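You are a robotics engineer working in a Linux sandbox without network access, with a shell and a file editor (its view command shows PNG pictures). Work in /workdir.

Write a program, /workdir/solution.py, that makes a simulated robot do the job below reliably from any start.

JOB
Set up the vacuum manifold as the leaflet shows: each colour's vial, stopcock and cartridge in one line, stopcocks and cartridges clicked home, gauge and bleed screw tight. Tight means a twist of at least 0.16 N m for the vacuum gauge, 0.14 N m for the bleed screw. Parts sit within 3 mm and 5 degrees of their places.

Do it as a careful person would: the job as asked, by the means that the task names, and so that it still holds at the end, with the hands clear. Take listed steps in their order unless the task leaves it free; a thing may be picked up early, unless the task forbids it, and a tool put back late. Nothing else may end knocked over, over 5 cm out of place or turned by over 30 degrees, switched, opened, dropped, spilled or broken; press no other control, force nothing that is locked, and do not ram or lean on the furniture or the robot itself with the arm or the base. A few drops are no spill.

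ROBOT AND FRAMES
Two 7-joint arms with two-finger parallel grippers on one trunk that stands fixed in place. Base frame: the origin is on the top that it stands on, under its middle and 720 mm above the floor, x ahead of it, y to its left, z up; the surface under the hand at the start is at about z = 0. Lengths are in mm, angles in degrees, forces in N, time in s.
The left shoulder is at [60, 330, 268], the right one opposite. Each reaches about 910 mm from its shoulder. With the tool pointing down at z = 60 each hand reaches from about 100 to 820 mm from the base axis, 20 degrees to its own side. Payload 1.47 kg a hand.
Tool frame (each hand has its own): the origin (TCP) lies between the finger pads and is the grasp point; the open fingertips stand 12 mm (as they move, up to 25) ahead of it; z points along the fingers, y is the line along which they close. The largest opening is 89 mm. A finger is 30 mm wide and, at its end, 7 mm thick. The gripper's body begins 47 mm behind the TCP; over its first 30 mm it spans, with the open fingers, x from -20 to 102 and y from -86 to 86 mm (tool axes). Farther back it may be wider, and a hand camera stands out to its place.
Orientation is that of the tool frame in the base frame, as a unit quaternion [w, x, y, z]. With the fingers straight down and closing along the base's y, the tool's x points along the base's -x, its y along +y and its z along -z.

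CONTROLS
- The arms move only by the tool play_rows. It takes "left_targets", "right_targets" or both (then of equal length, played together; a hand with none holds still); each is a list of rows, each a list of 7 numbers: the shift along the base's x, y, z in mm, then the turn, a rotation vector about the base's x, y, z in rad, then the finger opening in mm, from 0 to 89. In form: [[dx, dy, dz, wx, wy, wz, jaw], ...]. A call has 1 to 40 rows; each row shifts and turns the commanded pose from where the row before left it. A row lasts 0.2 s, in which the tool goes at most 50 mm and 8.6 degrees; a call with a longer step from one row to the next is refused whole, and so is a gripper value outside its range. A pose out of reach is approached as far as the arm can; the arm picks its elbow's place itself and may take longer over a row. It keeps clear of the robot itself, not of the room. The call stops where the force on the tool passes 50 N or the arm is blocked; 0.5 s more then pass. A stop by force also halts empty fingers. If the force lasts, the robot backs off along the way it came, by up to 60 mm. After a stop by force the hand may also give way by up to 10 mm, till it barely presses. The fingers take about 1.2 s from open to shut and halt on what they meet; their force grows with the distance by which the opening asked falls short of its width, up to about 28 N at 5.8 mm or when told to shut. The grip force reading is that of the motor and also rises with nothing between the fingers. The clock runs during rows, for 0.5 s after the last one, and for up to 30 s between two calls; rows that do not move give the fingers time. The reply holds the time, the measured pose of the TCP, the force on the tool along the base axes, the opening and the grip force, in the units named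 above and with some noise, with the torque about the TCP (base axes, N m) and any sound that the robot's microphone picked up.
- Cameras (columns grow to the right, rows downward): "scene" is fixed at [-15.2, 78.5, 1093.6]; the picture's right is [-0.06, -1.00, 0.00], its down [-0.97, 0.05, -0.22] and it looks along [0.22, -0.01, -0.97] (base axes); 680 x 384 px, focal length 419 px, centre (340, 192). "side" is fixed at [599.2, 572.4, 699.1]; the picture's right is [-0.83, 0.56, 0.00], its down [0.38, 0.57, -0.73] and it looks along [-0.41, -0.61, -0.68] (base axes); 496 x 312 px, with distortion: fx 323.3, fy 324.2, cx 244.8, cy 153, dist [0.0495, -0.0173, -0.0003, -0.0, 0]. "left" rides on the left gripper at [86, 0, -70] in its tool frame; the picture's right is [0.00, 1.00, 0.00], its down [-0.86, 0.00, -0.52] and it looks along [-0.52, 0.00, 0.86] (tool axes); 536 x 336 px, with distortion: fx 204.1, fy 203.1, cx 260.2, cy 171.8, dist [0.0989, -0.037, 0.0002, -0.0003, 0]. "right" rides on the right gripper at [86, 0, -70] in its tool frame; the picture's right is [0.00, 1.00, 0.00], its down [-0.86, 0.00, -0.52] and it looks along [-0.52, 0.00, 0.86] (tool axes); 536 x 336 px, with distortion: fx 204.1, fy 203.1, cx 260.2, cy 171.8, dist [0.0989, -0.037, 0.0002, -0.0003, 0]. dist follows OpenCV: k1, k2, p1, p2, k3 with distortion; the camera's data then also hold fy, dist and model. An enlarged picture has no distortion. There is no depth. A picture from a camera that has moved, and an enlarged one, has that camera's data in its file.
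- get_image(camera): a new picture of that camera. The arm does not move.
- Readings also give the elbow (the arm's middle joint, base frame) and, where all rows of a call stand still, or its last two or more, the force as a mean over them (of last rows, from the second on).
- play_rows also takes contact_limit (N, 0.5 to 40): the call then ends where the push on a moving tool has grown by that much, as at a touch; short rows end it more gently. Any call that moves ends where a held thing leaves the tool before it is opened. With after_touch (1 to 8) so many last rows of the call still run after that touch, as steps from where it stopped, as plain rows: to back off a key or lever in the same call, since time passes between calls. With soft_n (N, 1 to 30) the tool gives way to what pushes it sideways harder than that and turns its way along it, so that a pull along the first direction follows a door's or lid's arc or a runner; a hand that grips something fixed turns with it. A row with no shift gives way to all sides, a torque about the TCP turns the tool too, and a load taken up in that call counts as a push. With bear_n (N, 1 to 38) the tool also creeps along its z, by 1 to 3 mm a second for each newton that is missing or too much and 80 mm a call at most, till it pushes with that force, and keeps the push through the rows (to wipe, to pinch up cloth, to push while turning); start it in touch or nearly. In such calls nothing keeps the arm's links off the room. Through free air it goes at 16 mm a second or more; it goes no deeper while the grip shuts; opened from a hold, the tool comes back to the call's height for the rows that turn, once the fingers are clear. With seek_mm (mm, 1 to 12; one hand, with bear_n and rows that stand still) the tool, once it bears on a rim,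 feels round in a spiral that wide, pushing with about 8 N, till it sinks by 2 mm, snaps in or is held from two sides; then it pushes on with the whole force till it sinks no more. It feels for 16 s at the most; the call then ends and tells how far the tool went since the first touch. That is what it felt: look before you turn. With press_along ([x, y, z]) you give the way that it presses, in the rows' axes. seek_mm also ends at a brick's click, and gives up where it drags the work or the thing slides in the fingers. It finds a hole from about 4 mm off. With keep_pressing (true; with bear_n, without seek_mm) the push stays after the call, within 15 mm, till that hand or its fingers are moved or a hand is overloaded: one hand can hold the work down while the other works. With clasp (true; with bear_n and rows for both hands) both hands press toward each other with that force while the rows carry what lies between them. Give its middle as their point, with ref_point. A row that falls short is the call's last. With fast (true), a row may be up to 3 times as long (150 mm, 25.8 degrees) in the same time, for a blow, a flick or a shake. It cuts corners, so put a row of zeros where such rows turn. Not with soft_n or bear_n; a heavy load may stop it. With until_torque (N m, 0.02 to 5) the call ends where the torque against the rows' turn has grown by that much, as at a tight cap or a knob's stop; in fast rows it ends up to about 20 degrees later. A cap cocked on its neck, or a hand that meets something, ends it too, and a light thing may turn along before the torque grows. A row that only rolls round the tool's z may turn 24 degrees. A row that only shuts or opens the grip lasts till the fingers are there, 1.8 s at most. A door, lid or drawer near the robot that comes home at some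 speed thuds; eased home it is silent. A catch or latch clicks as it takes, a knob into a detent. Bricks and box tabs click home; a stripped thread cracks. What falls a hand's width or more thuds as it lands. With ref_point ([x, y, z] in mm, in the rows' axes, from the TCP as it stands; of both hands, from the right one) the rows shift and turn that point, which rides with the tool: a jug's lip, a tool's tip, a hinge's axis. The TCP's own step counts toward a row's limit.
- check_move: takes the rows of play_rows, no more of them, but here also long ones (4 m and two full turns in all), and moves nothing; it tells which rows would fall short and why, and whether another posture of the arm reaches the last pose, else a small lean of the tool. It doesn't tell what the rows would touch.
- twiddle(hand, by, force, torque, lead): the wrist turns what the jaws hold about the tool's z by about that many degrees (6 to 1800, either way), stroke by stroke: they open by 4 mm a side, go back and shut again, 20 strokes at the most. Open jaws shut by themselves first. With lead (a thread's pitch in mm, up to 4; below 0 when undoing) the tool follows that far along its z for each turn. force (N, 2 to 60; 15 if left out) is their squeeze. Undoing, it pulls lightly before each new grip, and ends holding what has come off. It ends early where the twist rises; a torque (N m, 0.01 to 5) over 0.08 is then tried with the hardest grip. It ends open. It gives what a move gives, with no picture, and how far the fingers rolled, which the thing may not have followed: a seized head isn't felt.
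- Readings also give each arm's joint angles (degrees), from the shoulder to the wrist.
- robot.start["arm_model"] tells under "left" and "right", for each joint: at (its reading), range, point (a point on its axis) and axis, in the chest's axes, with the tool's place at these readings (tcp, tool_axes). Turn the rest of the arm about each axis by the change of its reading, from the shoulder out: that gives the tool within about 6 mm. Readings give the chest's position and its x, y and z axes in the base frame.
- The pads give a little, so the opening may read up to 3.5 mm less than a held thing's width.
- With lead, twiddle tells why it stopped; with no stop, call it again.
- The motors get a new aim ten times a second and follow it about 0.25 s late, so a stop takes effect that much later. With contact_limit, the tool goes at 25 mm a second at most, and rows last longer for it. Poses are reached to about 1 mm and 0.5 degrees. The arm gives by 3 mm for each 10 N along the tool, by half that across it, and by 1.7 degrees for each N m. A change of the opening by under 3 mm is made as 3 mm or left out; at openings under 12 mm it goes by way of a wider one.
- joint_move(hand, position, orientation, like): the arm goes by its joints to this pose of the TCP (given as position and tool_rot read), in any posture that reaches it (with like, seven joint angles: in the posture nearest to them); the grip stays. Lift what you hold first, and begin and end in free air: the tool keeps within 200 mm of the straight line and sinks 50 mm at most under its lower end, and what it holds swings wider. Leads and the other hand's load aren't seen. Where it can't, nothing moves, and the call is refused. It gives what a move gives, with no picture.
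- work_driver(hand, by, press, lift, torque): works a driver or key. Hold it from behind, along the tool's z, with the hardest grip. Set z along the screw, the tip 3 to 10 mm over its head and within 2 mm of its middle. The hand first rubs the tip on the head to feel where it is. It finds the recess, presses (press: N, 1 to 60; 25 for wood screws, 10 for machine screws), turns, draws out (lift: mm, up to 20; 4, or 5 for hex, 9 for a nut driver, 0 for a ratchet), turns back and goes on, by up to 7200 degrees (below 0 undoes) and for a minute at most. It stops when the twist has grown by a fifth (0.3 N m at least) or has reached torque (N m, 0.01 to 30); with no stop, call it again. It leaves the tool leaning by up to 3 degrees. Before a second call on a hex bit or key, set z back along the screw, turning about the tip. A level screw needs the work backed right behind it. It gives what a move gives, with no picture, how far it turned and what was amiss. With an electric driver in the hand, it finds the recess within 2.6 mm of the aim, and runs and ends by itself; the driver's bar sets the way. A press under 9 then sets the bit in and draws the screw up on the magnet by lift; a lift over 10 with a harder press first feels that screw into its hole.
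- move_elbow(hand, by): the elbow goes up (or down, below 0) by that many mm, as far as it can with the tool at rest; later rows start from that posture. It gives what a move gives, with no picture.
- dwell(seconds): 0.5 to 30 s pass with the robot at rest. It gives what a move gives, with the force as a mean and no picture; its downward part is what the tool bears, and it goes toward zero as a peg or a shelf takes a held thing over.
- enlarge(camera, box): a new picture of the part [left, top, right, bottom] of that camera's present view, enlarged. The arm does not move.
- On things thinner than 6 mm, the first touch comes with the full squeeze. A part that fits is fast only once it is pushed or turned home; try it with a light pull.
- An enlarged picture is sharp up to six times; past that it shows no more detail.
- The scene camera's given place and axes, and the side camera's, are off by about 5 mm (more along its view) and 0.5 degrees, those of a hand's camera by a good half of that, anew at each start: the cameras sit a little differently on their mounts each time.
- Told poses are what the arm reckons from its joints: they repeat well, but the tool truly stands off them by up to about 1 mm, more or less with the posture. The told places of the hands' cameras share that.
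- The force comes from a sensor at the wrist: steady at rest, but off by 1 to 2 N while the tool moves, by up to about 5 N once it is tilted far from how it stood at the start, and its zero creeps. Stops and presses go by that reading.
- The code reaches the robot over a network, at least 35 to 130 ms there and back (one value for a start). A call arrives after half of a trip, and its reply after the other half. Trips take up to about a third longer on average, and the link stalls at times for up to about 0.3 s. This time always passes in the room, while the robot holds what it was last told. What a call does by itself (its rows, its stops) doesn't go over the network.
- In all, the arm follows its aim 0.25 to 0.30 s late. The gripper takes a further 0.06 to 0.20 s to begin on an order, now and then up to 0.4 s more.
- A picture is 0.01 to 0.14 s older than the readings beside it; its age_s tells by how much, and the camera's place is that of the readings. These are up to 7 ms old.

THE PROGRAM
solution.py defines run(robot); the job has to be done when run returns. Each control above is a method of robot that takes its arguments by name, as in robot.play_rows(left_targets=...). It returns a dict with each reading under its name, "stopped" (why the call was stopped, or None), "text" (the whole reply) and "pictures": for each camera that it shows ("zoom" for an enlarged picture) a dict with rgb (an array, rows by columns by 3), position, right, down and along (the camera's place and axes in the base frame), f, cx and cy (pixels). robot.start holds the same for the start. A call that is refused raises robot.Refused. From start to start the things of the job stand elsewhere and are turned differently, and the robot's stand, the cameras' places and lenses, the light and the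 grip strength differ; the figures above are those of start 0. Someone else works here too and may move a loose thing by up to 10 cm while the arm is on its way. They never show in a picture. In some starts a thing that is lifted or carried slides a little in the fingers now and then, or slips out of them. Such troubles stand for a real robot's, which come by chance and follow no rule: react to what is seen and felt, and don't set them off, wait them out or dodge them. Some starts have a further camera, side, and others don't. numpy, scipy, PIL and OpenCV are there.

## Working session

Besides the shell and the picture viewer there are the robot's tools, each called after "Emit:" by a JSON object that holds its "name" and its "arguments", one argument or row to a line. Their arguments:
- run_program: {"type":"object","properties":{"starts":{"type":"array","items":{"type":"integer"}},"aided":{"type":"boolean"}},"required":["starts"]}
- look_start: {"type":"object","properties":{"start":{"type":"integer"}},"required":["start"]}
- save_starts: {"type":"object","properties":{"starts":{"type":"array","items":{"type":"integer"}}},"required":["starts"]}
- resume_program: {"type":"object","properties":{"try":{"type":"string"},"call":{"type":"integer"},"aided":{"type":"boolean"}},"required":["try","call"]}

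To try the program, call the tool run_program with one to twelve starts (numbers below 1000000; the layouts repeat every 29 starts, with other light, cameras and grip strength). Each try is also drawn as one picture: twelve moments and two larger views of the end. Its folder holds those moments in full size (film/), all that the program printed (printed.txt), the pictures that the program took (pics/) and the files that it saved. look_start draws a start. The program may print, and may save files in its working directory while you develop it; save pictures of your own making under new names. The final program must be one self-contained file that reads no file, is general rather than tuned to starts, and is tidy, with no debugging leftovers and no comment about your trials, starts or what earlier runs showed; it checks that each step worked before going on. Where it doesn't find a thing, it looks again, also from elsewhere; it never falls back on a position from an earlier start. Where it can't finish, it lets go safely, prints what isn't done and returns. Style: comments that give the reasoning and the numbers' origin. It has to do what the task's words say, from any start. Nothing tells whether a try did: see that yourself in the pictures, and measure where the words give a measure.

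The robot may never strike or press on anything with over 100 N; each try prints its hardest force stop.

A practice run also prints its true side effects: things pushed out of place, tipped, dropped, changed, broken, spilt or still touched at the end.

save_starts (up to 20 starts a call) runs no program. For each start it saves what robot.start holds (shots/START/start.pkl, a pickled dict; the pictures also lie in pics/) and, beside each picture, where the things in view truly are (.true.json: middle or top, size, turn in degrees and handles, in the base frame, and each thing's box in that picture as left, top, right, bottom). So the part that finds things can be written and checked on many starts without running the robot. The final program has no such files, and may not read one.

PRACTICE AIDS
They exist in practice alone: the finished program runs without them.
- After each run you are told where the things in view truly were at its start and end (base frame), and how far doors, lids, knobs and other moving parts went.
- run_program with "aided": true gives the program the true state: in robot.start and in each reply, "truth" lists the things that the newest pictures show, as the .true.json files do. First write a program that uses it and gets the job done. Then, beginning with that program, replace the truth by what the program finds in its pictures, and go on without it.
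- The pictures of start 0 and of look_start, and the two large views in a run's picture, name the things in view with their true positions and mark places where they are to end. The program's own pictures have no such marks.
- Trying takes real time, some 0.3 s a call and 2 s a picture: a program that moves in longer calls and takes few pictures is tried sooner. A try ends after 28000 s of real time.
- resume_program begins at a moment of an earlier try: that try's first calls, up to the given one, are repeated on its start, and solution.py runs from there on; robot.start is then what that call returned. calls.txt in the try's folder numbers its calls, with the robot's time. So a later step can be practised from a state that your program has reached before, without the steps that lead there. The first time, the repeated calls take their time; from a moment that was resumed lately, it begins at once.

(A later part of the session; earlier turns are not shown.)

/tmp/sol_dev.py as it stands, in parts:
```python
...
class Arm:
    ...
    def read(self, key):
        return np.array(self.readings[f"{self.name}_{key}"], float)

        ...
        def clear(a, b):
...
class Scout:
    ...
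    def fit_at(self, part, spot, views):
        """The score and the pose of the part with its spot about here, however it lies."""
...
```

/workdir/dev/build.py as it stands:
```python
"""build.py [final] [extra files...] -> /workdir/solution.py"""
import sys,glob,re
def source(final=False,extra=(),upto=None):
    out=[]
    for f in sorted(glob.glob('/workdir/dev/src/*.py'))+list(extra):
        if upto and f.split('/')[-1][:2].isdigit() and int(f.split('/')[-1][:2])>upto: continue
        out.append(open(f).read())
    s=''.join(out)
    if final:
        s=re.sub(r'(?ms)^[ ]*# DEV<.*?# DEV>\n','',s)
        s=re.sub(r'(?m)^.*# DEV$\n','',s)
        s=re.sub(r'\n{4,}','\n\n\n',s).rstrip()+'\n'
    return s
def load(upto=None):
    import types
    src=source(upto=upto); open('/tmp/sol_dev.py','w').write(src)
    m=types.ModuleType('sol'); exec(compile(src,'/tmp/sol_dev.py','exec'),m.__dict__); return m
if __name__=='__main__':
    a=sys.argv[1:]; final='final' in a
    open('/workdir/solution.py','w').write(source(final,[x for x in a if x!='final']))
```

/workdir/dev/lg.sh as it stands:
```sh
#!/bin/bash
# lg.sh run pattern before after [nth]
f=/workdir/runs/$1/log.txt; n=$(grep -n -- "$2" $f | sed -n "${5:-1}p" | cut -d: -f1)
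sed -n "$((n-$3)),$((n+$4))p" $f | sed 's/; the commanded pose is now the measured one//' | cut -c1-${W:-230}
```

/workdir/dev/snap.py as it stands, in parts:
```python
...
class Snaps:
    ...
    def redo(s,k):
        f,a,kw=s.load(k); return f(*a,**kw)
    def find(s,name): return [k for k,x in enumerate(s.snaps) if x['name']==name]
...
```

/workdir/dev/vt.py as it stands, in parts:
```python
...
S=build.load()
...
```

View /workdir/runs/031_start157/film.png

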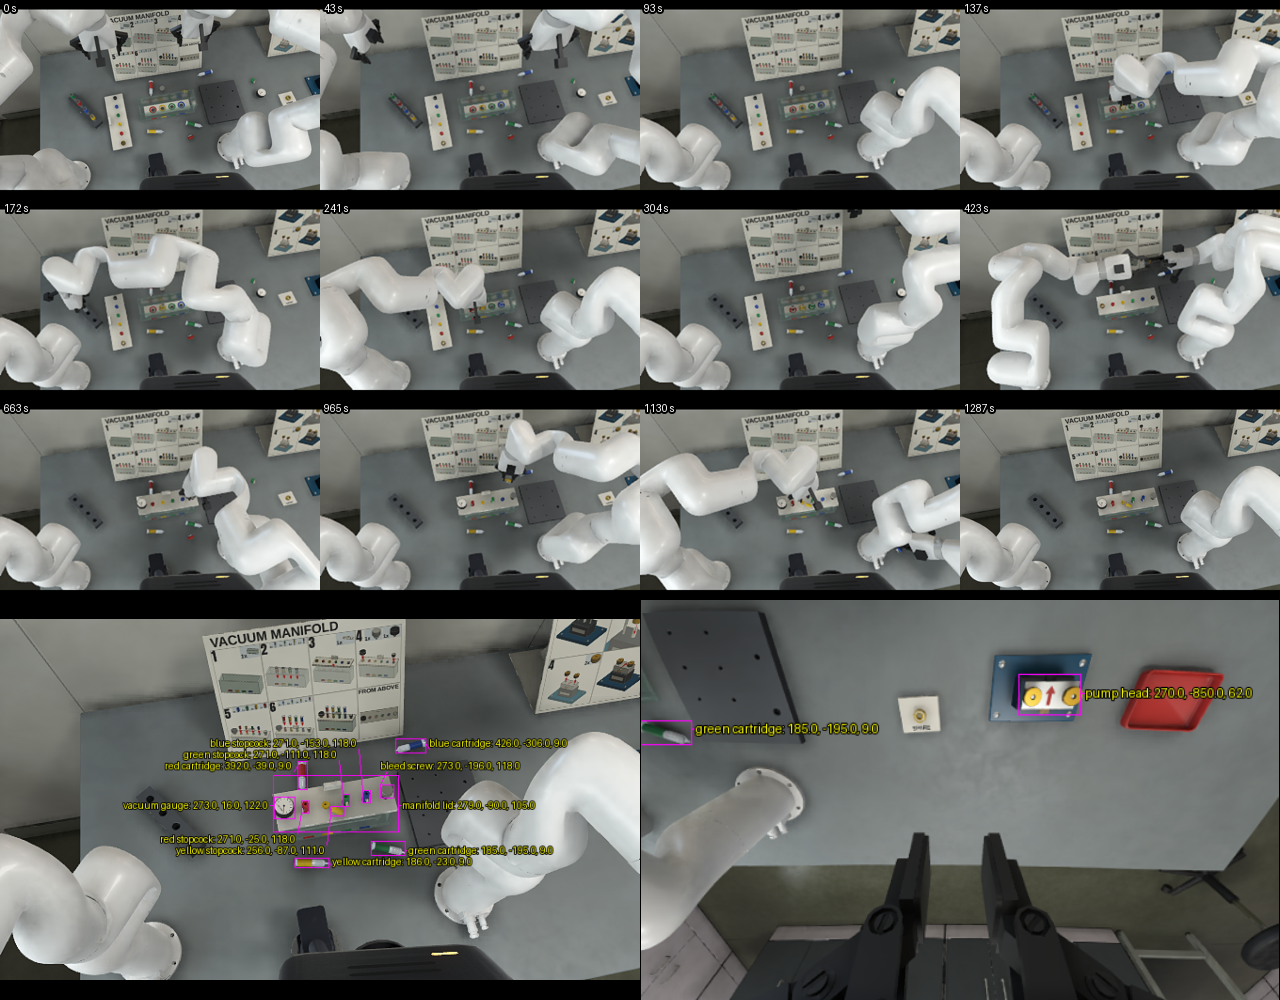

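```bash
cd /workdir && python - <<'EOF'
from PIL import Image
ims=[Image.open(f'runs/031_start157/film/{n}.png').convert('RGB') for n in ('09_965s','10_1130s','11_1287s')]
print(ims[0].size)
import glob
last=sorted(glob.glob('runs/029_start157/film/*.png'))[-1]; print(last); ims.append(Image.open(last).convert('RGB'))
W,H=ims[0].size
c=[i.crop((int(W*.38),int(H*.35),int(W*.66),int(H*.7))).resize((570,400),Image.LANCZOS) for i in ims]
o=Image.new('RGB',(1140,800))
for k,i in enumerate(c): o.paste(i,(k%2*570,k//2*400))
o.save('view/a.png')
EOF
sed -n 545,570p runs/031_start157/calls.txt | cut -c1-160
```

```text
(640, 400)
runs/029_start157/film/11_1225s.png
545 1050.6 s check_move
546 1051.4 s play_rows
547 1051.5 s enlarge
548 1051.8 s enlarge
549 1053.4 s play_rows
550 1054.5 s dwell
551 1056.8 s play_rows
552 1057.6 s play_rows
553 1060.3 s play_rows
554 1063.0 s play_rows
555 1063.9 s play_rows
556 1064.8 s play_rows
557 1065.6 s play_rows
558 1065.7 s enlarge
559 1068.5 s play_rows
560 1069.3 s play_rows
561 1070.2 s play_rows
562 1071.1 s play_rows
563 1072.8 s play_rows
564 1073.9 s play_rows
565 1074.0 s enlarge
566 1077.3 s joint_move
567 1077.4 s enlarge
568 1079.3 s joint_move
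569 1079.5 s enlarge
570 1079.6 s get_image
```

View /workdir/view/a.png

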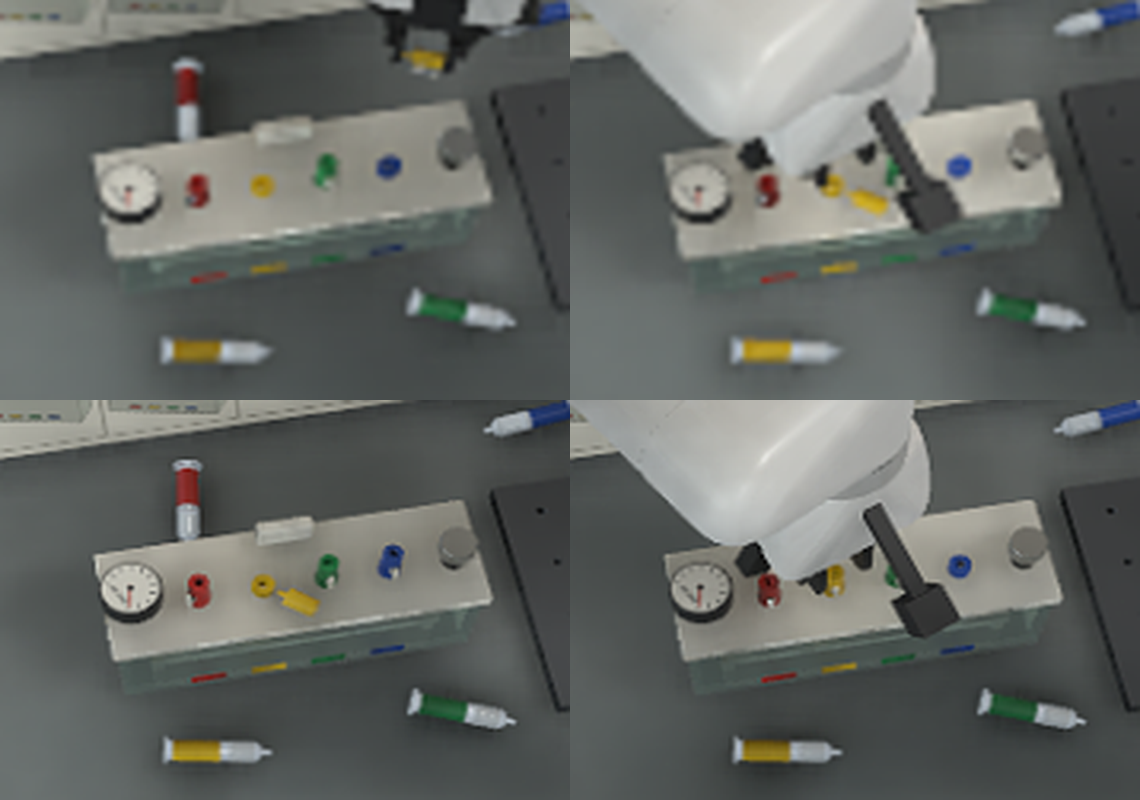

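```bash
cd /workdir && cat > dev/truthlog.py <<'EOF'
"""truthlog.py RUN name : the thing's true pose through the snapshots, where it changes"""
import sys,pickle
def snaps(d):
    with open(f'/workdir/runs/{d}/snaps.pkl','rb') as f:
        while True:
            try: yield pickle.load(f)
            except Exception: return
last=None
for k,s in enumerate(snaps(sys.argv[1])):
    t=s['world']['truth'].get(sys.argv[2])
    if t:
        v=(t['centre'],t['yaw'],t['tilt'])
        if v!=last: print(k,s['name'],'#',s['world']['call'],v)
        last=v
EOF
python dev/truthlog.py 029_start157 "red stopcock" | tail -8; W=200 dev/lg.sh 029_start157 "HOME red stopcock" 22 6
```

```text
0 find_line # 28 ([135.0, -169.0, 5.0], -165.0, 90)
111 fit_grip # 444 ([330.0, 100.0, 171.0], 136.0, 47)
116 sight_manifold # 461 ([271.0, -27.0, 146.0], -89.0, 1)
120 fit_lever # 472 ([271.0, -28.0, 119.0], -68.0, 1)
121 fit_lever # 474 ([271.0, -27.0, 119.0], -91.0, 1)
122 locate # 487 ([271.0, -26.0, 118.0], -91.0, 0)
141 locate # 572 ([271.0, -27.0, 118.0], -91.0, 0)
   . 907.4 #463 l play_  [273.7, -27.4, 175.3] F [-0.6, -0.1, -0.3] gap 12.6 
   . 908.6 #464 l dwell {'seconds': 0.5} [273.6, -27.4, 175.3] F [-0.7, -0.2, -0.3] gap 12.6 
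   . 910.9 #465 l play_ {'contact_limit': 4} [273.2, -26.2, 159.0] F [-0.5, 0.0, -0.2] gap 12.6 
   . 911.7 #466 l play_  [273.0, -27.1, 158.8] F [-0.7, 0.0, -0.4] gap 12.6 
   . 914.4 #467 l play_ {'bear_n': 5, 'soft_n': 2} [273.2, -27.5, 148.9] F [-0.4, 0.2, 3.1] gap 12.6 
   . 917.1 #468 l play_ {'bear_n': 5, 'soft_n': 2} [273.2, -27.5, 148.8] F [-0.8, 0.5, 4.7] gap 12.6 
  light stopcock [0.2, -0.77, 0.63]
   . 918.0 #469 l play_  [273.4, -27.4, 148.9] F [-1.4, 0.0, 3.4] gap 12.6 
   . 918.8 #470 l play_  [273.2, -27.3, 148.9] F [-0.2, -0.1, 3.0] gap 12.6 
   . 919.7 #471 l play_  [272.9, -26.7, 148.8] F [0.5, -1.4, 1.7] gap 12.6 
@120 fit_lever
  lever 23.37
   . 921.3 #473 l play_  [272.7, -26.4, 148.8] F [0.0, -0.7, 3.4] gap 11.8 
@121 fit_lever
  lever -0.22
   . 924.3 #475 l play_ {'bear_n': 22, 'soft_n': 7.333333333333333} [273.0, -27.5, 147.7] F [-4.2, 5.7, 20.7] gap 11.8 ['heard: snap']
  firm stopcock [-0.43, -0.88, -0.71]
   . 925.1 #476 l play_  [272.8, -26.9, 147.6] F [-1.2, 0.9, 10.1] gap 11.8 
   . 926.0 #477 l play_  [272.8, -26.8, 147.6] F [-0.1, -1.2, 5.4] gap 11.8 
   . 926.9 #478 l play_  [272.8, -26.8, 147.6] F [0.6, -2.2, 3.4] gap 11.8 
   . 928.7 #479 l play_  [272.8, -26.7, 147.4] F [-0.6, 0.1, -0.3] gap 15.2 
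   . 930.0 #480 l play_  [271.9, -25.2, 188.2] F [-0.3, -0.4, -0.6] gap 15.2 
HOME red stopcock pic #481 err [-0.1, -1.2, 0.2] tilt 0/0 yaw -91.0
   . 932.6 #482 r joint {'dq': 7.3} [472.1, -190.5, 169.8] F [0.0, 0.3, -0.2] gap 26.6 
   . 935.9 #484 l joint {'dq': 1.2} [490.0, 350.7, 292.5] F [-0.8, -0.5, -0.5] gap 15.2 
   . 938.7 #485 l joint {'dq': 0.9} [231.0, 709.8, 399.5] F [-0.9, 0.1, -0.8] gap 15.2 
   . 940.9 #486 r joint {'dq': 2.2} [347.6, -64.7, 170.2] F [0.3, 0.1, -0.6] gap 26.6 
@122 locate
  fit_at yellow stopcock 0 [[355.7, -179.3, 6.3] z[-0.403, -0.915, 0.036] x[0.06, -0.07, -1.0]] 0.72 [[355.6, -179.3, 6.5] z[-0.407, -0.913, 0.0] x[-0.86, 0.38, -0.34]]
```

```bash
cd /workdir && python dev/build.py && cat > /tmp/c1.py <<'EOF'
import sys,re
sys.path.insert(0,'/workdir/dev')
from snap import *
out=[]
S.note=lambda *a: out.append(a)
for d in sys.argv[1:]:
    R=Snaps(d); L=open(R.dir+'/log.txt').read()
    res=[]
    for k in R.find('locate'):
        nm=R.job.room.things[R.snaps[k]['args'][0][1]].name
        if not ('vial' in nm or k<140 and len(res)<22 and k%3==0): continue
        out.clear(); p=R.redo(k)
        new=[a for a in out if a[0]=='locate']
        m=re.search(r'@%d locate\n(?:  fit_at.*\n)*locate \S+ \S+ (\S+)'%k,L)
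        res.append('%s %s>%s%s'%(nm.split()[-1][:4], m.group(1) if m else '-', '%.2f'%new[0][2] if new else '-', '' if p is not None else ' NONE'))
    print(d,'; '.join(res),flush=True)
EOF
(timeout 280 python /tmp/c1.py 029_start145 029_start146 029_start147 029_start149 > /tmp/o1.txt 2>&1 &) ; timeout 280 python /tmp/c1.py 029_start166 029_start171 029_start172 029_start173; sleep 3; cat /tmp/o1.txt; grep -h "in_ring" runs/029_start1{45,46,47,49,66,71,72,73}/log.txt | awk '{printf "%s ", $4}'
```

```text
029_start166 vial 0.83>0.83; vial 0.77>0.76; vial 0.68>0.71; vial 0.8>0.78; vial 0.75>0.75; vial 0.77>0.79; vial 0.73>0.73; vial 0.76>0.75; cart 0.85>0.85; stop 0.8>0.80
029_start171 vial 0.7>0.69; vial 0.7>0.71; vial 0.73>0.71; vial 0.78>0.77; vial 0.82>0.81; vial 0.77>0.77; vial 0.77>0.78; scre 0.78>0.78; stop 0.78>0.78; stop 0.84>0.84
029_start172 vial 0.63>0.61; vial 0.7>0.67; vial 0.73>0.73; vial 0.72>0.72; vial 0.8>0.80; vial 0.81>0.80; vial 0.81>0.79; stop 0.85>0.85; gaug 0.92>0.92; scre 0.63>0.60; stop 0.86>0.86; stop 0.81>0.81
029_start173 vial 0.79>0.77; vial 0.8>0.78; vial 0.81>0.80; vial 0.72>0.74; vial 0.75>0.76; vial 0.8>0.78; vial 0.81>0.81; stop 0.57>0.57; stop 0.69>0.69; stop 0.62>0.62
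029_start145 vial 0.78>0.78; vial 0.79>0.79; vial 0.77>0.74; vial 0.69>0.70; vial 0.83>0.82; vial 0.82>0.82; vial 0.77>0.76; stop 0.88>0.88; stop 0.84>0.84; stop 0.83>0.83; stop 0.8>0.80; stop 0.85>0.85
029_start146 vial 0.69>0.67; vial 0.58>0.58; vial 0.71>0.70; vial 0.7>0.66; vial 0.73>0.72; vial 0.66>0.70; vial 0.74>0.73; vial 0.65>0.62; stop 0.78>0.78; stop 0.87>0.87; stop 0.88>0.88
029_start147 vial 0.83>0.81; vial 0.79>0.76; vial 0.77>0.77; vial 0.81>0.80; vial 0.7>0.72; vial 0.72>0.70; vial 0.75>0.75; gaug 0.8>0.80; cart 0.84>0.84; stop 0.8>0.80
029_start149 vial 0.67>0.66; vial 0.74>0.76; vial 0.82>0.82; vial 0.75>0.74; vial 0.78>0.78; vial 0.74>0.71; vial 0.71>0.69; cart 0.84>0.84; stop 0.8>0.80; stop 0.85>0.85
0.7 0.67 0.69 0.7 0.66 0.7 0.67 0.67 0.58 0.7 0.66 0.64 0.6 0.67 0.59 0.72 0.63 0.67 0.55 0.65 0.64 0.65 0.65 0.69 0.56 0.66 0.54 0.62 0.63 0.7 0.61 0.72 0.58 0.61 0.66 0.68 0.62 0.68 0.69 0.71 0.6 0.72 0.68 0.69 0.64 0.65 0.66 0.69 0.64 0.64 0.52 0.65 0.61 0.67 0.59 0.6 0.68 0.66 0.66 0.54 0.68 0.67 0.72 0.5 0.63 
```

Emit:
{"name": "run_program", "arguments": {
  "starts": [177,179,181,182,183,184,185,187,188,189,190,191],
  "aided": true
}}

```text
start 177: the program ran to its end; ended at 1496 s after 876 calls; force stops 0; side effects: none; picture: runs/032_start177/film.png
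truly, at the start (base frame, mm): manifold lid middle [345.0, 169.0, 19.0], turned -8.0 degrees; red collection vial middle [409.0, 291.0, 42.0], turned -112.0 degrees; yellow collection vial middle [324.0, 326.0, 42.0], turned -112.0 degrees; green collection vial middle [452.0, 274.0, 42.0], turned -112.0 degrees; blue collection vial middle [367.0, 309.0, 42.0], turned -112.0 degrees; vacuum gauge middle [108.0, 12.0, 19.0], turned -20.0 degrees; bleed screw middle [415.0, -125.0, 15.0], turned 176.0 degrees; red stopcock middle [496.0, -249.0, 5.0], turned -177.0 degrees; yellow stopcock middle [402.0, -177.0, 5.0], turned -6.0 degrees; green stopcock middle [142.0, -197.0, 6.0], turned -15.0 degrees; blue stopcock middle [394.0, -48.0, 6.0], turned -21.0 degrees; red cartridge middle [125.0, -93.0, 9.0], turned 76.0 degrees; yellow cartridge middle [236.0, -108.0, 9.0], turned 81.0 degrees; green cartridge middle [272.0, -403.0, 14.0], turned 30.0 degrees; blue cartridge middle [442.0, 17.0, 9.0], turned 111.0 degrees; manifold tank middle [330.0, -40.0, 46.0], turned -90.0 degrees
truly, at the end (base frame, mm): manifold lid middle [330.0, -40.0, 105.0], turned -90.0 degrees; red collection vial middle [325.0, 23.0, 45.0], turned -63.0 degrees; yellow collection vial middle [324.0, -19.0, 45.0], turned -136.0 degrees; green collection vial middle [324.0, -61.0, 45.0], turned -30.0 degrees; blue collection vial middle [323.0, -102.0, 45.0], turned -18.0 degrees; vacuum gauge middle [324.0, 66.0, 122.0], turned -32.0 degrees; bleed screw middle [325.0, -146.0, 118.0], turned -86.0 degrees; red stopcock middle [321.0, 23.0, 118.0], turned -87.0 degrees; yellow stopcock middle [321.0, -19.0, 118.0], turned -90.0 degrees; green stopcock middle [322.0, -61.0, 118.0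], turned -93.0 degrees; blue stopcock middle [322.0, -103.0, 118.0], turned -90.0 degrees; red cartridge middle [324.0, 23.0, 162.0], turned 1.0 degrees; yellow cartridge middle [324.0, -18.0, 162.0], turned -92.0 degrees; green cartridge middle [324.0, -61.0, 162.0], turned 162.0 degrees; blue cartridge middle [324.0, -103.0, 162.0], turned -120.0 degrees; pump head middle [320.0, -800.0, 62.0], turned -90.0 degrees
the other hand can't get at the green stopcock
the other hand can't get at the yellow stopcock
The manifold is set up.

start 179: the program ran to its end; ended at 1356 s after 797 calls; force stops 0; side effects: none; picture: runs/032_start179/film.png
truly, at the start (base frame, mm): manifold lid middle [313.0, 407.0, 19.0], turned 4.0 degrees; red collection vial middle [210.0, 520.0, 42.0], turned -112.0 degrees; yellow collection vial middle [124.0, 554.0, 42.0], turned -112.0 degrees; green collection vial middle [252.0, 502.0, 42.0], turned -112.0 degrees; blue collection vial middle [167.0, 537.0, 42.0], turned -112.0 degrees; vacuum gauge middle [465.0, 10.0, 19.0], turned -167.0 degrees; bleed screw middle [223.0, 220.0, 15.0], turned -111.0 degrees; red stopcock middle [467.0, -68.0, 6.0], turned 169.0 degrees; yellow stopcock middle [214.0, 166.0, 6.0], turned -174.0 degrees; green stopcock middle [579.0, -26.0, 5.0], turned -108.0 degrees; blue stopcock middle [262.0, 150.0, 5.0], turned -117.0 degrees; red cartridge middle [90.0, -120.0, 9.0], turned -112.0 degrees; yellow cartridge middle [413.0, 80.0, 9.0], turned 180.0 degrees; green cartridge middle [461.0, 197.0, 9.0], turned 96.0 degrees; blue cartridge middle [116.0, 97.0, 9.0], turned 133.0 degrees; fittings holder middle [320.0, -45.0, 8.0], turned -90.0 degrees
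truly, at the end (base frame, mm): manifold lid middle [330.0, 210.0, 105.0], turned -90.0 degrees; red collection vial middle [324.0, 273.0, 45.0], turned 164.0 degrees; yellow collection vial middle [324.0, 232.0, 45.0], turned -169.0 degrees; green collection vial middle [325.0, 189.0, 45.0], turned -112.0 degrees; blue collection vial middle [324.0, 147.0, 45.0], turned 175.0 degrees; vacuum gauge middle [324.0, 316.0, 122.0], turned -77.0 degrees; bleed screw middle [324.0, 104.0, 118.0], turned 137.0 degrees; red stopcock middle [321.0, 273.0, 118.0], turned -90.0 degrees; yellow stopcock middle [321.0, 231.0, 118.0], turned -89.0 degrees; green stopcock middle [321.0, 189.0, 118.0], turned -88.0 degrees; blue stopcock middle [321.0, 147.0, 118.0], turned -89.0 degrees; red cartridge middle [324.0, 273.0, 162.0], turned 0.0 degrees; yellow cartridge middle [324.0, 232.0, 162.0], turned -73.0 degrees; green cartridge middle [324.0, 189.0, 162.0], turned -98.0 degrees; blue cartridge middle [324.0, 147.0, 162.0], turned -91.0 degrees; pump head middle [320.0, -550.0, 62.0], turned -90.0 degrees
The manifold is set up.

start 181: the program ran to its end; ended at 1307 s after 744 calls; force stops 0; side effects: none; picture: runs/032_start181/film.png
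truly, at the start (base frame, mm): manifold lid middle [341.0, 320.0, 19.0], turned -11.0 degrees; red collection vial middle [262.0, 434.0, 42.0], turned -95.0 degrees; yellow collection vial middle [171.0, 443.0, 42.0], turned -95.0 degrees; green collection vial middle [308.0, 430.0, 42.0], turned -95.0 degrees; blue collection vial middle [217.0, 439.0, 42.0], turned -95.0 degrees; vacuum gauge middle [263.0, -288.0, 19.0], turned -38.0 degrees; bleed screw middle [351.0, -296.0, 15.0], turned 140.0 degrees; red stopcock middle [414.0, 188.0, 6.0], turned -50.0 degrees; yellow stopcock middle [220.0, 195.0, 5.0], turned -17.0 degrees; green stopcock middle [218.0, 43.0, 5.0], turned -53.0 degrees; blue stopcock middle [492.0, -130.0, 6.0], turned -100.0 degrees; red cartridge middle [444.0, 95.0, 9.0], turned 57.0 degrees; yellow cartridge middle [482.0, -188.0, 9.0], turned -136.0 degrees; green cartridge middle [89.0, -64.0, 9.0], turned 110.0 degrees; blue cartridge middle [167.0, -114.0, 9.0], turned 15.0 degrees; manifold tank middle [330.0, 110.0, 46.0], turned -90.0 degrees
truly, at the end (base frame, mm): manifold lid middle [330.0, 111.0, 105.0], turned -90.0 degrees; red collection vial middle [324.0, 173.0, 45.0], turned -115.0 degrees; yellow collection vial middle [324.0, 132.0, 45.0], turned 179.0 degrees; green collection vial middle [324.0, 88.0, 45.0], turned 33.0 degrees; blue collection vial middle [324.0, 47.0, 45.0], turned -150.0 degrees; vacuum gauge middle [324.0, 217.0, 122.0], turned -176.0 degrees; bleed screw middle [324.0, 5.0, 118.0], turned 101.0 degrees; red stopcock middle [321.0, 174.0, 118.0], turned -91.0 degrees; yellow stopcock middle [321.0, 132.0, 118.0], turned -92.0 degrees; green stopcock middle [321.0, 90.0, 118.0], turned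 -92.0 degrees; blue stopcock middle [321.0, 47.0, 118.0], turned -89.0 degrees; red cartridge middle [324.0, 174.0, 162.0], turned -90.0 degrees; yellow cartridge middle [324.0, 132.0, 162.0], turned 136.0 degrees; green cartridge middle [324.0, 89.0, 162.0], turned -84.0 degrees; blue cartridge middle [324.0, 48.0, 162.0], turned -105.0 degrees; pump head middle [320.0, -650.0, 62.0], turned -90.0 degrees
The manifold is set up.

start 182: the program ran to its end; ended at 1299 s after 788 calls; force stops 0; side effects: none; picture: runs/032_start182/film.png
truly, at the start (base frame, mm): manifold lid middle [203.0, 187.0, 19.0], turned 78.0 degrees; red collection vial middle [406.0, 423.0, 42.0], turned -63.0 degrees; yellow collection vial middle [324.0, 381.0, 42.0], turned -63.0 degrees; green collection vial middle [447.0, 444.0, 42.0], turned -63.0 degrees; blue collection vial middle [365.0, 402.0, 42.0], turned -63.0 degrees; vacuum gauge middle [459.0, -90.0, 19.0], turned -66.0 degrees; bleed screw middle [475.0, -184.0, 15.0], turned -175.0 degrees; red stopcock middle [107.0, -142.0, 6.0], turned -100.0 degrees; yellow stopcock middle [182.0, -309.0, 5.0], turned 91.0 degrees; green stopcock middle [520.0, -169.0, 6.0], turned -93.0 degrees; blue stopcock middle [377.0, -308.0, 5.0], turned -66.0 degrees; red cartridge middle [445.0, 125.0, 9.0], turned -118.0 degrees; yellow cartridge middle [369.0, -275.0, 9.0], turned 161.0 degrees; green cartridge middle [438.0, -9.0, 9.0], turned -125.0 degrees; blue cartridge middle [249.0, -33.0, 9.0], turned 48.0 degrees; manifold tank middle [330.0, 110.0, 46.0], turned -90.0 degrees
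truly, at the end (base frame, mm): manifold lid middle [330.0, 110.0, 105.0], turned -90.0 degrees; red collection vial middle [325.0, 173.0, 45.0], turned 107.0 degrees; yellow collection vial middle [324.0, 131.0, 45.0], turned -13.0 degrees; green collection vial middle [324.0, 88.0, 45.0], turned 5.0 degrees; blue collection vial middle [324.0, 46.0, 45.0], turned -67.0 degrees; vacuum gauge middle [324.0, 216.0, 122.0], turned 177.0 degrees; bleed screw middle [324.0, 4.0, 118.0], turned 18.0 degrees; red stopcock middle [321.0, 173.0, 118.0], turned -90.0 degrees; yellow stopcock middle [321.0, 131.0, 118.0], turned -90.0 degrees; green stopcock middle [321.0, 89.0, 118.0], turned -89.0 degrees; blue stopcock middle [321.0, 47.0, 118.0], turned -91.0 degrees; red cartridge middle [324.0, 173.0, 162.0], turned -88.0 degrees; yellow cartridge middle [324.0, 131.0, 162.0], turned -88.0 degrees; green cartridge middle [324.0, 89.0, 162.0], turned -88.0 degrees; blue cartridge middle [324.0, 46.0, 162.0], turned -76.0 degrees; pump head middle [320.0, -650.0, 62.0], turned -90.0 degrees
The manifold is set up.

start 183: the program ran to its end; ended at 1344 s after 777 calls; force stops 0; side effects: none; picture: runs/032_start183/film.png
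truly, at the start (base frame, mm): manifold lid middle [330.0, 245.0, 19.0], turned 2.0 degrees; red collection vial middle [309.0, 367.0, 42.0], turned -100.0 degrees; yellow collection vial middle [219.0, 383.0, 42.0], turned -100.0 degrees; green collection vial middle [354.0, 359.0, 42.0], turned -100.0 degrees; blue collection vial middle [264.0, 375.0, 42.0], turned -100.0 degrees; vacuum gauge middle [187.0, 30.0, 19.0], turned -78.0 degrees; bleed screw middle [502.0, -325.0, 15.0], turned -105.0 degrees; red stopcock middle [192.0, -74.0, 6.0], turned 125.0 degrees; yellow stopcock middle [430.0, -174.0, 6.0], turned -41.0 degrees; green stopcock middle [258.0, -100.0, 5.0], turned 127.0 degrees; blue stopcock middle [412.0, 64.0, 6.0], turned -112.0 degrees; red cartridge middle [430.0, -405.0, 9.0], turned -139.0 degrees; yellow cartridge middle [248.0, 90.0, 9.0], turned -99.0 degrees; green cartridge middle [167.0, -160.0, 9.0], turned 117.0 degrees; blue cartridge middle [381.0, -142.0, 9.0], turned 177.0 degrees; manifold tank middle [330.0, 10.0, 46.0], turned -90.0 degrees
truly, at the end (base frame, mm): manifold lid middle [330.0, 10.0, 105.0], turned -90.0 degrees; red collection vial middle [324.0, 72.0, 45.0], turned 38.0 degrees; yellow collection vial middle [324.0, 31.0, 45.0], turned -72.0 degrees; green collection vial middle [324.0, -10.0, 45.0], turned -30.0 degrees; blue collection vial middle [324.0, -52.0, 45.0], turned 177.0 degrees; vacuum gauge middle [324.0, 116.0, 122.0], turned 109.0 degrees; bleed screw middle [324.0, -96.0, 118.0], turned -88.0 degrees; red stopcock middle [321.0, 74.0, 118.0], turned -92.0 degrees; yellow stopcock middle [321.0, 32.0, 118.0], turned -93.0 degrees; green stopcock middle [321.0, -10.0, 118.0],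 turned -92.0 degrees; blue stopcock middle [321.0, -52.0, 118.0], turned -91.0 degrees; red cartridge middle [324.0, 73.0, 162.0], turned -1.0 degrees; yellow cartridge middle [324.0, 31.0, 162.0], turned 105.0 degrees; green cartridge middle [324.0, -10.0, 162.0], turned -97.0 degrees; blue cartridge middle [324.0, -53.0, 162.0], turned -139.0 degrees; pump head middle [320.0, -750.0, 62.0], turned -90.0 degrees
The manifold is set up.

start 184: the program ran to its end; ended at 1406 s after 797 calls; force stops 0; side effects: none; picture: runs/032_start184/film.png
truly, at the start (base frame, mm): manifold lid middle [160.0, 56.0, 19.0], turned -95.0 degrees; red collection vial middle [309.0, 279.0, 42.0], turned -63.0 degrees; yellow collection vial middle [227.0, 237.0, 42.0], turned -63.0 degrees; green collection vial middle [350.0, 300.0, 42.0], turned -63.0 degrees; blue collection vial middle [268.0, 258.0, 42.0], turned -63.0 degrees; vacuum gauge middle [303.0, -420.0, 19.0], turned -103.0 degrees; bleed screw middle [372.0, -404.0, 15.0], turned -107.0 degrees; red stopcock middle [470.0, -180.0, 6.0], turned -49.0 degrees; yellow stopcock middle [476.0, -333.0, 6.0], turned -41.0 degrees; green stopcock middle [249.0, -404.0, 6.0], turned 160.0 degrees; blue stopcock middle [445.0, -58.0, 5.0], turned 131.0 degrees; red cartridge middle [165.0, -138.0, 9.0], turned 94.0 degrees; yellow cartridge middle [213.0, -142.0, 9.0], turned -131.0 degrees; green cartridge middle [278.0, -138.0, 9.0], turned 166.0 degrees; blue cartridge middle [200.0, -267.0, 9.0], turned 67.0 degrees; leaflet middle [609.0, 10.0, 133.0], turned -90.0 degrees
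truly, at the end (base frame, mm): manifold lid middle [330.0, 11.0, 105.0], turned -90.0 degrees; red collection vial middle [324.0, 72.0, 45.0], turned -157.0 degrees; yellow collection vial middle [325.0, 31.0, 45.0], turned -164.0 degrees; green collection vial middle [324.0, -11.0, 45.0], turned 123.0 degrees; blue collection vial middle [323.0, -53.0, 45.0], turned -117.0 degrees; vacuum gauge middle [324.0, 117.0, 122.0], turned 110.0 degrees; bleed screw middle [324.0, -95.0, 118.0], turned -135.0 degrees; red stopcock middle [321.0, 74.0, 118.0], turned -89.0 degrees; yellow stopcock middle [321.0, 32.0, 118.0], turned -89.0 degrees; green stopcock middle [321.0, -10.0, 118.0], turned -90.0 degrees; blue stopcock middle [321.0, -53.0, 118.0], turned -87.0 degrees; red cartridge middle [324.0, 74.0, 162.0], turned -119.0 degrees; yellow cartridge middle [324.0, 32.0, 162.0], turned -90.0 degrees; green cartridge middle [324.0, -11.0, 162.0], turned -90.0 degrees; blue cartridge middle [324.0, -52.0, 162.0], turned -1.0 degrees; pump head middle [320.0, -750.0, 62.0], turned -90.0 degrees
the right arm has no clear way
the right arm can't reach all the way
The manifold is set up.

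start 185: the program ran to its end; ended at 1448 s after 794 calls; force stops 0; side effects: none; picture: runs/032_start185/film.png
truly, at the start (base frame, mm): manifold lid middle [210.0, 162.0, 19.0], turned 0.0 degrees; red collection vial middle [369.0, 275.0, 42.0], turned -83.0 degrees; yellow collection vial middle [278.0, 264.0, 42.0], turned -83.0 degrees; green collection vial middle [415.0, 281.0, 42.0], turned -83.0 degrees; blue collection vial middle [323.0, 269.0, 42.0], turned -83.0 degrees; vacuum gauge middle [192.0, -410.0, 20.0], turned -2.0 degrees; bleed screw middle [400.0, -202.0, 15.0], turned 145.0 degrees; red stopcock middle [194.0, -145.0, 6.0], turned 105.0 degrees; yellow stopcock middle [385.0, -6.0, 6.0], turned 12.0 degrees; green stopcock middle [203.0, -82.0, 6.0], turned 99.0 degrees; blue stopcock middle [163.0, -230.0, 6.0], turned -137.0 degrees; red cartridge middle [352.0, 35.0, 9.0], turned 63.0 degrees; yellow cartridge middle [389.0, -126.0, 9.0], turned 50.0 degrees; green cartridge middle [58.0, -197.0, 9.0], turned 109.0 degrees; blue cartridge middle [407.0, -465.0, 9.0], turned -21.0 degrees; leaflet middle [537.0, -113.0, 133.0], turned -89.0 degrees
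truly, at the end (base frame, mm): manifold lid middle [280.0, -40.0, 105.0], turned -90.0 degrees; red collection vial middle [274.0, 23.0, 45.0], turned -79.0 degrees; yellow collection vial middle [275.0, -19.0, 45.0], turned 92.0 degrees; green collection vial middle [274.0, -60.0, 45.0], turned 171.0 degrees; blue collection vial middle [274.0, -103.0, 45.0], turned 109.0 degrees; vacuum gauge middle [274.0, 66.0, 122.0], turned -42.0 degrees; bleed screw middle [274.0, -146.0, 118.0], turned 77.0 degrees; red stopcock middle [271.0, 23.0, 118.0], turned -87.0 degrees; yellow stopcock middle [271.0, -19.0, 118.0], turned -91.0 degrees; green stopcock middle [271.0, -61.0, 118.0], turned -91.0 degrees; blue stopcock middle [271.0, -103.0, 118.0], turned -90.0 degrees; red cartridge middle [274.0, 23.0, 162.0], turned -85.0 degrees; yellow cartridge middle [274.0, -19.0, 162.0], turned -85.0 degrees; green cartridge middle [274.0, -62.0, 162.0], turned -107.0 degrees; blue cartridge middle [274.0, -104.0, 162.0], turned -1.0 degrees; pump head middle [270.0, -800.0, 62.0], turned -90.0 degrees
the fingers met something on their way to the vacuum gauge
The manifold is set up.

start 187: the program ran to its end; ended at 1285 s after 782 calls; force stops 0; side effects: none; picture: runs/032_start187/film.png
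truly, at the start (base frame, mm): manifold lid middle [350.0, 310.0, 19.0], turned -173.0 degrees; red collection vial middle [411.0, 432.0, 42.0], turned -109.0 degrees; yellow collection vial middle [324.0, 462.0, 42.0], turned -109.0 degrees; green collection vial middle [454.0, 417.0, 42.0], turned -109.0 degrees; blue collection vial middle [367.0, 447.0, 42.0], turned -109.0 degrees; vacuum gauge middle [212.0, 106.0, 19.0], turned 153.0 degrees; bleed screw middle [502.0, -197.0, 15.0], turned 71.0 degrees; red stopcock middle [125.0, 90.0, 5.0], turned -112.0 degrees; yellow stopcock middle [421.0, -294.0, 6.0], turned 154.0 degrees; green stopcock middle [95.0, -76.0, 5.0], turned 108.0 degrees; blue stopcock middle [95.0, -118.0, 6.0], turned 47.0 degrees; red cartridge middle [440.0, 75.0, 9.0], turned -168.0 degrees; yellow cartridge middle [239.0, 7.0, 9.0], turned 133.0 degrees; green cartridge middle [122.0, -210.0, 9.0], turned 1.0 degrees; blue cartridge middle [317.0, -311.0, 9.0], turned 147.0 degrees; leaflet middle [609.0, 110.0, 133.0], turned -90.0 degrees
truly, at the end (base frame, mm): manifold lid middle [330.0, 110.0, 105.0], turned -90.0 degrees; red collection vial middle [325.0, 173.0, 45.0], turned -72.0 degrees; yellow collection vial middle [324.0, 132.0, 45.0], turned 61.0 degrees; green collection vial middle [324.0, 90.0, 45.0], turned 19.0 degrees; blue collection vial middle [324.0, 47.0, 45.0], turned -110.0 degrees; vacuum gauge middle [324.0, 216.0, 122.0], turned 121.0 degrees; bleed screw middle [323.0, 4.0, 118.0], turned 19.0 degrees; red stopcock middle [321.0, 173.0, 118.0], turned -91.0 degrees; yellow stopcock middle [321.0, 131.0, 118.0], turned -91.0 degrees; green stopcock middle [321.0, 89.0, 118.0], turned -93.0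 degrees; blue stopcock middle [321.0, 47.0, 118.0], turned -92.0 degrees; red cartridge middle [324.0, 173.0, 162.0], turned -87.0 degrees; yellow cartridge middle [324.0, 131.0, 162.0], turned -92.0 degrees; green cartridge middle [324.0, 89.0, 162.0], turned -106.0 degrees; blue cartridge middle [324.0, 47.0, 162.0], turned -90.0 degrees; pump head middle [320.0, -650.0, 62.0], turned -90.0 degrees
The manifold is set up.

start 188: the program ran to its end; ended at 1502 s after 888 calls; force stops 0; side effects: none; picture: runs/032_start188/film.png
truly, at the start (base frame, mm): manifold lid middle [304.0, 203.0, 19.0], turned -3.0 degrees; red collection vial middle [456.0, 337.0, 42.0], turned -87.0 degrees; yellow collection vial middle [364.0, 331.0, 42.0], turned -87.0 degrees; green collection vial middle [502.0, 339.0, 42.0], turned -87.0 degrees; blue collection vial middle [410.0, 334.0, 42.0], turned -87.0 degrees; vacuum gauge middle [220.0, -25.0, 19.0], turned -74.0 degrees; bleed screw middle [465.0, -286.0, 15.0], turned 88.0 degrees; red stopcock middle [396.0, -62.0, 6.0], turned 15.0 degrees; yellow stopcock middle [134.0, -58.0, 6.0], turned 7.0 degrees; green stopcock middle [263.0, -100.0, 6.0], turned -154.0 degrees; blue stopcock middle [483.0, -76.0, 6.0], turned -172.0 degrees; red cartridge middle [118.0, -124.0, 9.0], turned 115.0 degrees; yellow cartridge middle [435.0, -160.0, 9.0], turned -40.0 degrees; green cartridge middle [423.0, 87.0, 9.0], turned -161.0 degrees; blue cartridge middle [151.0, 72.0, 9.0], turned 10.0 degrees; leaflet middle [590.0, -48.0, 133.0], turned -90.0 degrees
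truly, at the end (base frame, mm): manifold lid middle [331.0, 10.0, 105.0], turned -90.0 degrees; red collection vial middle [324.0, 73.0, 45.0], turned 16.0 degrees; yellow collection vial middle [324.0, 31.0, 45.0], turned 62.0 degrees; green collection vial middle [324.0, -11.0, 45.0], turned 146.0 degrees; blue collection vial middle [325.0, -53.0, 45.0], turned -106.0 degrees; vacuum gauge middle [325.0, 116.0, 122.0], turned 165.0 degrees; bleed screw middle [324.0, -96.0, 118.0], turned 26.0 degrees; red stopcock middle [322.0, 73.0, 118.0], turned -89.0 degrees; yellow stopcock middle [322.0, 31.0, 118.0], turned -91.0 degrees; green stopcock middle [322.0, -11.0, 118.0], turned -92.0 degrees; blue stopcock middle [322.0, -53.0, 118.0], turned -89.0 degrees; red cartridge middle [325.0, 73.0, 162.0], turned 0.0 degrees; yellow cartridge middle [325.0, 31.0, 162.0], turned -89.0 degrees; green cartridge middle [325.0, -11.0, 162.0], turned -118.0 degrees; blue cartridge middle [325.0, -53.0, 162.0], turned -107.0 degrees; pump head middle [320.0, -750.0, 62.0], turned -90.0 degrees
the yellow stopcock didn't go in
the fingers met something on their way to the blue stopcock
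The manifold is set up.

start 189: the program ran to its end; ended at 1342 s after 772 calls; force stops 0; side effects: none; picture: runs/032_start189/film.png
truly, at the start (base frame, mm): manifold lid middle [133.0, 591.0, 19.0], turned -77.0 degrees; red collection vial middle [433.0, 652.0, 42.0], turned -112.0 degrees; yellow collection vial middle [348.0, 687.0, 42.0], turned -112.0 degrees; green collection vial middle [475.0, 635.0, 42.0], turned -112.0 degrees; blue collection vial middle [390.0, 670.0, 42.0], turned -112.0 degrees; vacuum gauge middle [122.0, 101.0, 19.0], turned 52.0 degrees; bleed screw middle [466.0, 33.0, 15.0], turned -45.0 degrees; red stopcock middle [265.0, 383.0, 6.0], turned 119.0 degrees; yellow stopcock middle [304.0, -91.0, 5.0], turned 0.0 degrees; green stopcock middle [445.0, 237.0, 6.0], turned -169.0 degrees; blue stopcock middle [460.0, 315.0, 6.0], turned 171.0 degrees; red cartridge middle [222.0, 205.0, 9.0], turned 79.0 degrees; yellow cartridge middle [432.0, 392.0, 9.0], turned -133.0 degrees; green cartridge middle [202.0, 389.0, 9.0], turned -80.0 degrees; blue cartridge middle [159.0, -33.0, 9.0], turned -119.0 degrees; fittings holder middle [320.0, 55.0, 8.0], turned -90.0 degrees
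truly, at the end (base frame, mm): manifold lid middle [330.0, 310.0, 105.0], turned -90.0 degrees; red collection vial middle [324.0, 373.0, 45.0], turned -41.0 degrees; yellow collection vial middle [324.0, 330.0, 45.0], turned -13.0 degrees; green collection vial middle [324.0, 289.0, 45.0], turned -84.0 degrees; blue collection vial middle [324.0, 247.0, 45.0], turned 33.0 degrees; vacuum gauge middle [324.0, 416.0, 122.0], turned -150.0 degrees; bleed screw middle [324.0, 204.0, 118.0], turned -142.0 degrees; red stopcock middle [321.0, 373.0, 118.0], turned -91.0 degrees; yellow stopcock middle [321.0, 331.0, 118.0], turned -90.0 degrees; green stopcock middle [321.0, 289.0, 118.0], turned -90.0 degrees; blue stopcock middle [321.0, 247.0, 118.0], turned -90.0 degrees; red cartridge middle [324.0, 373.0, 162.0], turned -89.0 degrees; yellow cartridge middle [324.0, 330.0, 162.0], turned -75.0 degrees; green cartridge middle [324.0, 289.0, 162.0], turned -87.0 degrees; blue cartridge middle [324.0, 247.0, 162.0], turned -93.0 degrees; scrap tray middle [300.0, -670.0, 11.0], turned -93.0 degrees
The manifold is set up.

start 190: the program ran to its end; ended at 1478 s after 868 calls; force stops 0; side effects: none; picture: runs/032_start190/film.png
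truly, at the start (base frame, mm): manifold lid middle [280.0, 121.0, 19.0], turned -8.0 degrees; red collection vial middle [350.0, 277.0, 42.0], turned -84.0 degrees; yellow collection vial middle [258.0, 267.0, 42.0], turned -84.0 degrees; green collection vial middle [396.0, 282.0, 42.0], turned -84.0 degrees; blue collection vial middle [304.0, 272.0, 42.0], turned -84.0 degrees; vacuum gauge middle [204.0, -113.0, 19.0], turned -96.0 degrees; bleed screw middle [259.0, -533.0, 15.0], turned 34.0 degrees; red stopcock middle [113.0, -125.0, 6.0], turned 82.0 degrees; yellow stopcock middle [186.0, -291.0, 6.0], turned 156.0 degrees; green stopcock middle [444.0, -331.0, 5.0], turned 42.0 degrees; blue stopcock middle [481.0, -438.0, 6.0], turned 54.0 degrees; red cartridge middle [444.0, -93.0, 9.0], turned -39.0 degrees; yellow cartridge middle [429.0, -228.0, 9.0], turned 2.0 degrees; green cartridge middle [229.0, -192.0, 9.0], turned 86.0 degrees; blue cartridge middle [203.0, -433.0, 9.0], turned -167.0 degrees; leaflet middle [609.0, -90.0, 133.0], turned -90.0 degrees
truly, at the end (base frame, mm): manifold lid middle [330.0, -89.0, 105.0], turned -90.0 degrees; red collection vial middle [324.0, -26.0, 45.0], turned 58.0 degrees; yellow collection vial middle [324.0, -70.0, 45.0], turned -166.0 degrees; green collection vial middle [324.0, -111.0, 45.0], turned 48.0 degrees; blue collection vial middle [324.0, -153.0, 45.0], turned 45.0 degrees; vacuum gauge middle [325.0, 17.0, 122.0], turned 21.0 degrees; bleed screw middle [324.0, -195.0, 118.0], turned -83.0 degrees; red stopcock middle [322.0, -26.0, 118.0], turned -92.0 degrees; yellow stopcock middle [322.0, -68.0, 118.0], turned -93.0 degrees; green stopcock middle [322.0, -110.0, 118.0], turned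 -90.0 degrees; blue stopcock middle [322.0, -152.0, 118.0], turned -90.0 degrees; red cartridge middle [325.0, -26.0, 162.0], turned 2.0 degrees; yellow cartridge middle [324.0, -68.0, 162.0], turned -91.0 degrees; green cartridge middle [324.0, -110.0, 162.0], turned -98.0 degrees; blue cartridge middle [324.0, -152.0, 162.0], turned -107.0 degrees; pump head middle [320.0, -850.0, 62.0], turned -90.0 degrees
the fingers didn't get the vacuum gauge right
the other hand can't get at the red stopcock
the other hand can't get at the red stopcock
The manifold is set up.

start 191: the program ran to its end; ended at 1553 s after 962 calls; force stops 0; side effects: none; picture: runs/032_start191/film.png
truly, at the start (base frame, mm): manifold lid middle [226.0, 438.0, 19.0], turned 2.0 degrees; red collection vial middle [359.0, 536.0, 42.0], turned -93.0 degrees; yellow collection vial middle [267.0, 541.0, 42.0], turned -93.0 degrees; green collection vial middle [405.0, 534.0, 42.0], turned -93.0 degrees; blue collection vial middle [313.0, 538.0, 42.0], turned -93.0 degrees; vacuum gauge middle [144.0, -41.0, 19.0], turned 121.0 degrees; bleed screw middle [279.0, -105.0, 23.0], turned -26.0 degrees; red stopcock middle [411.0, 115.0, 6.0], turned -42.0 degrees; yellow stopcock middle [445.0, 309.0, 6.0], turned -34.0 degrees; green stopcock middle [260.0, 111.0, 6.0], turned -120.0 degrees; blue stopcock middle [452.0, 172.0, 6.0], turned 155.0 degrees; red cartridge middle [353.0, 58.0, 9.0], turned 174.0 degrees; yellow cartridge middle [144.0, 81.0, 9.0], turned 83.0 degrees; green cartridge middle [511.0, -89.0, 9.0], turned -74.0 degrees; blue cartridge middle [143.0, -161.0, 9.0], turned 70.0 degrees; vial holder middle [336.0, 537.0, 13.0], turned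 -93.0 degrees
truly, at the end (base frame, mm): manifold lid middle [329.0, 211.0, 105.0], turned -90.0 degrees; red collection vial middle [324.0, 273.0, 45.0], turned 33.0 degrees; yellow collection vial middle [323.0, 231.0, 45.0], turned -159.0 degrees; green collection vial middle [323.0, 189.0, 45.0], turned 98.0 degrees; blue collection vial middle [324.0, 147.0, 45.0], turned 180.0 degrees; vacuum gauge middle [324.0, 317.0, 122.0], turned 37.0 degrees; bleed screw middle [323.0, 105.0, 118.0], turned -46.0 degrees; red stopcock middle [321.0, 274.0, 118.0], turned -91.0 degrees; yellow stopcock middle [321.0, 232.0, 118.0], turned -90.0 degrees; green stopcock middle [321.0, 190.0, 118.0], turned -92.0 degrees; blue stopcock middle [321.0, 148.0, 118.0], turned -88.0 degrees; red cartridge middle [323.0, 273.0, 162.0], turned -48.0 degrees; yellow cartridge middle [323.0, 232.0, 162.0], turned -16.0 degrees; green cartridge middle [323.0, 190.0, 162.0], turned 29.0 degrees; blue cartridge middle [323.0, 148.0, 162.0], turned 91.0 degrees; pump head middle [320.0, -550.0, 62.0], turned -90.0 degrees
the other hand can't get at the green stopcock
the other hand can't get at the green stopcock
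the other hand can't get at the green stopcock
the other hand can't get at the green stopcock
the yellow cartridge didn't go in
The manifold is set up.
```

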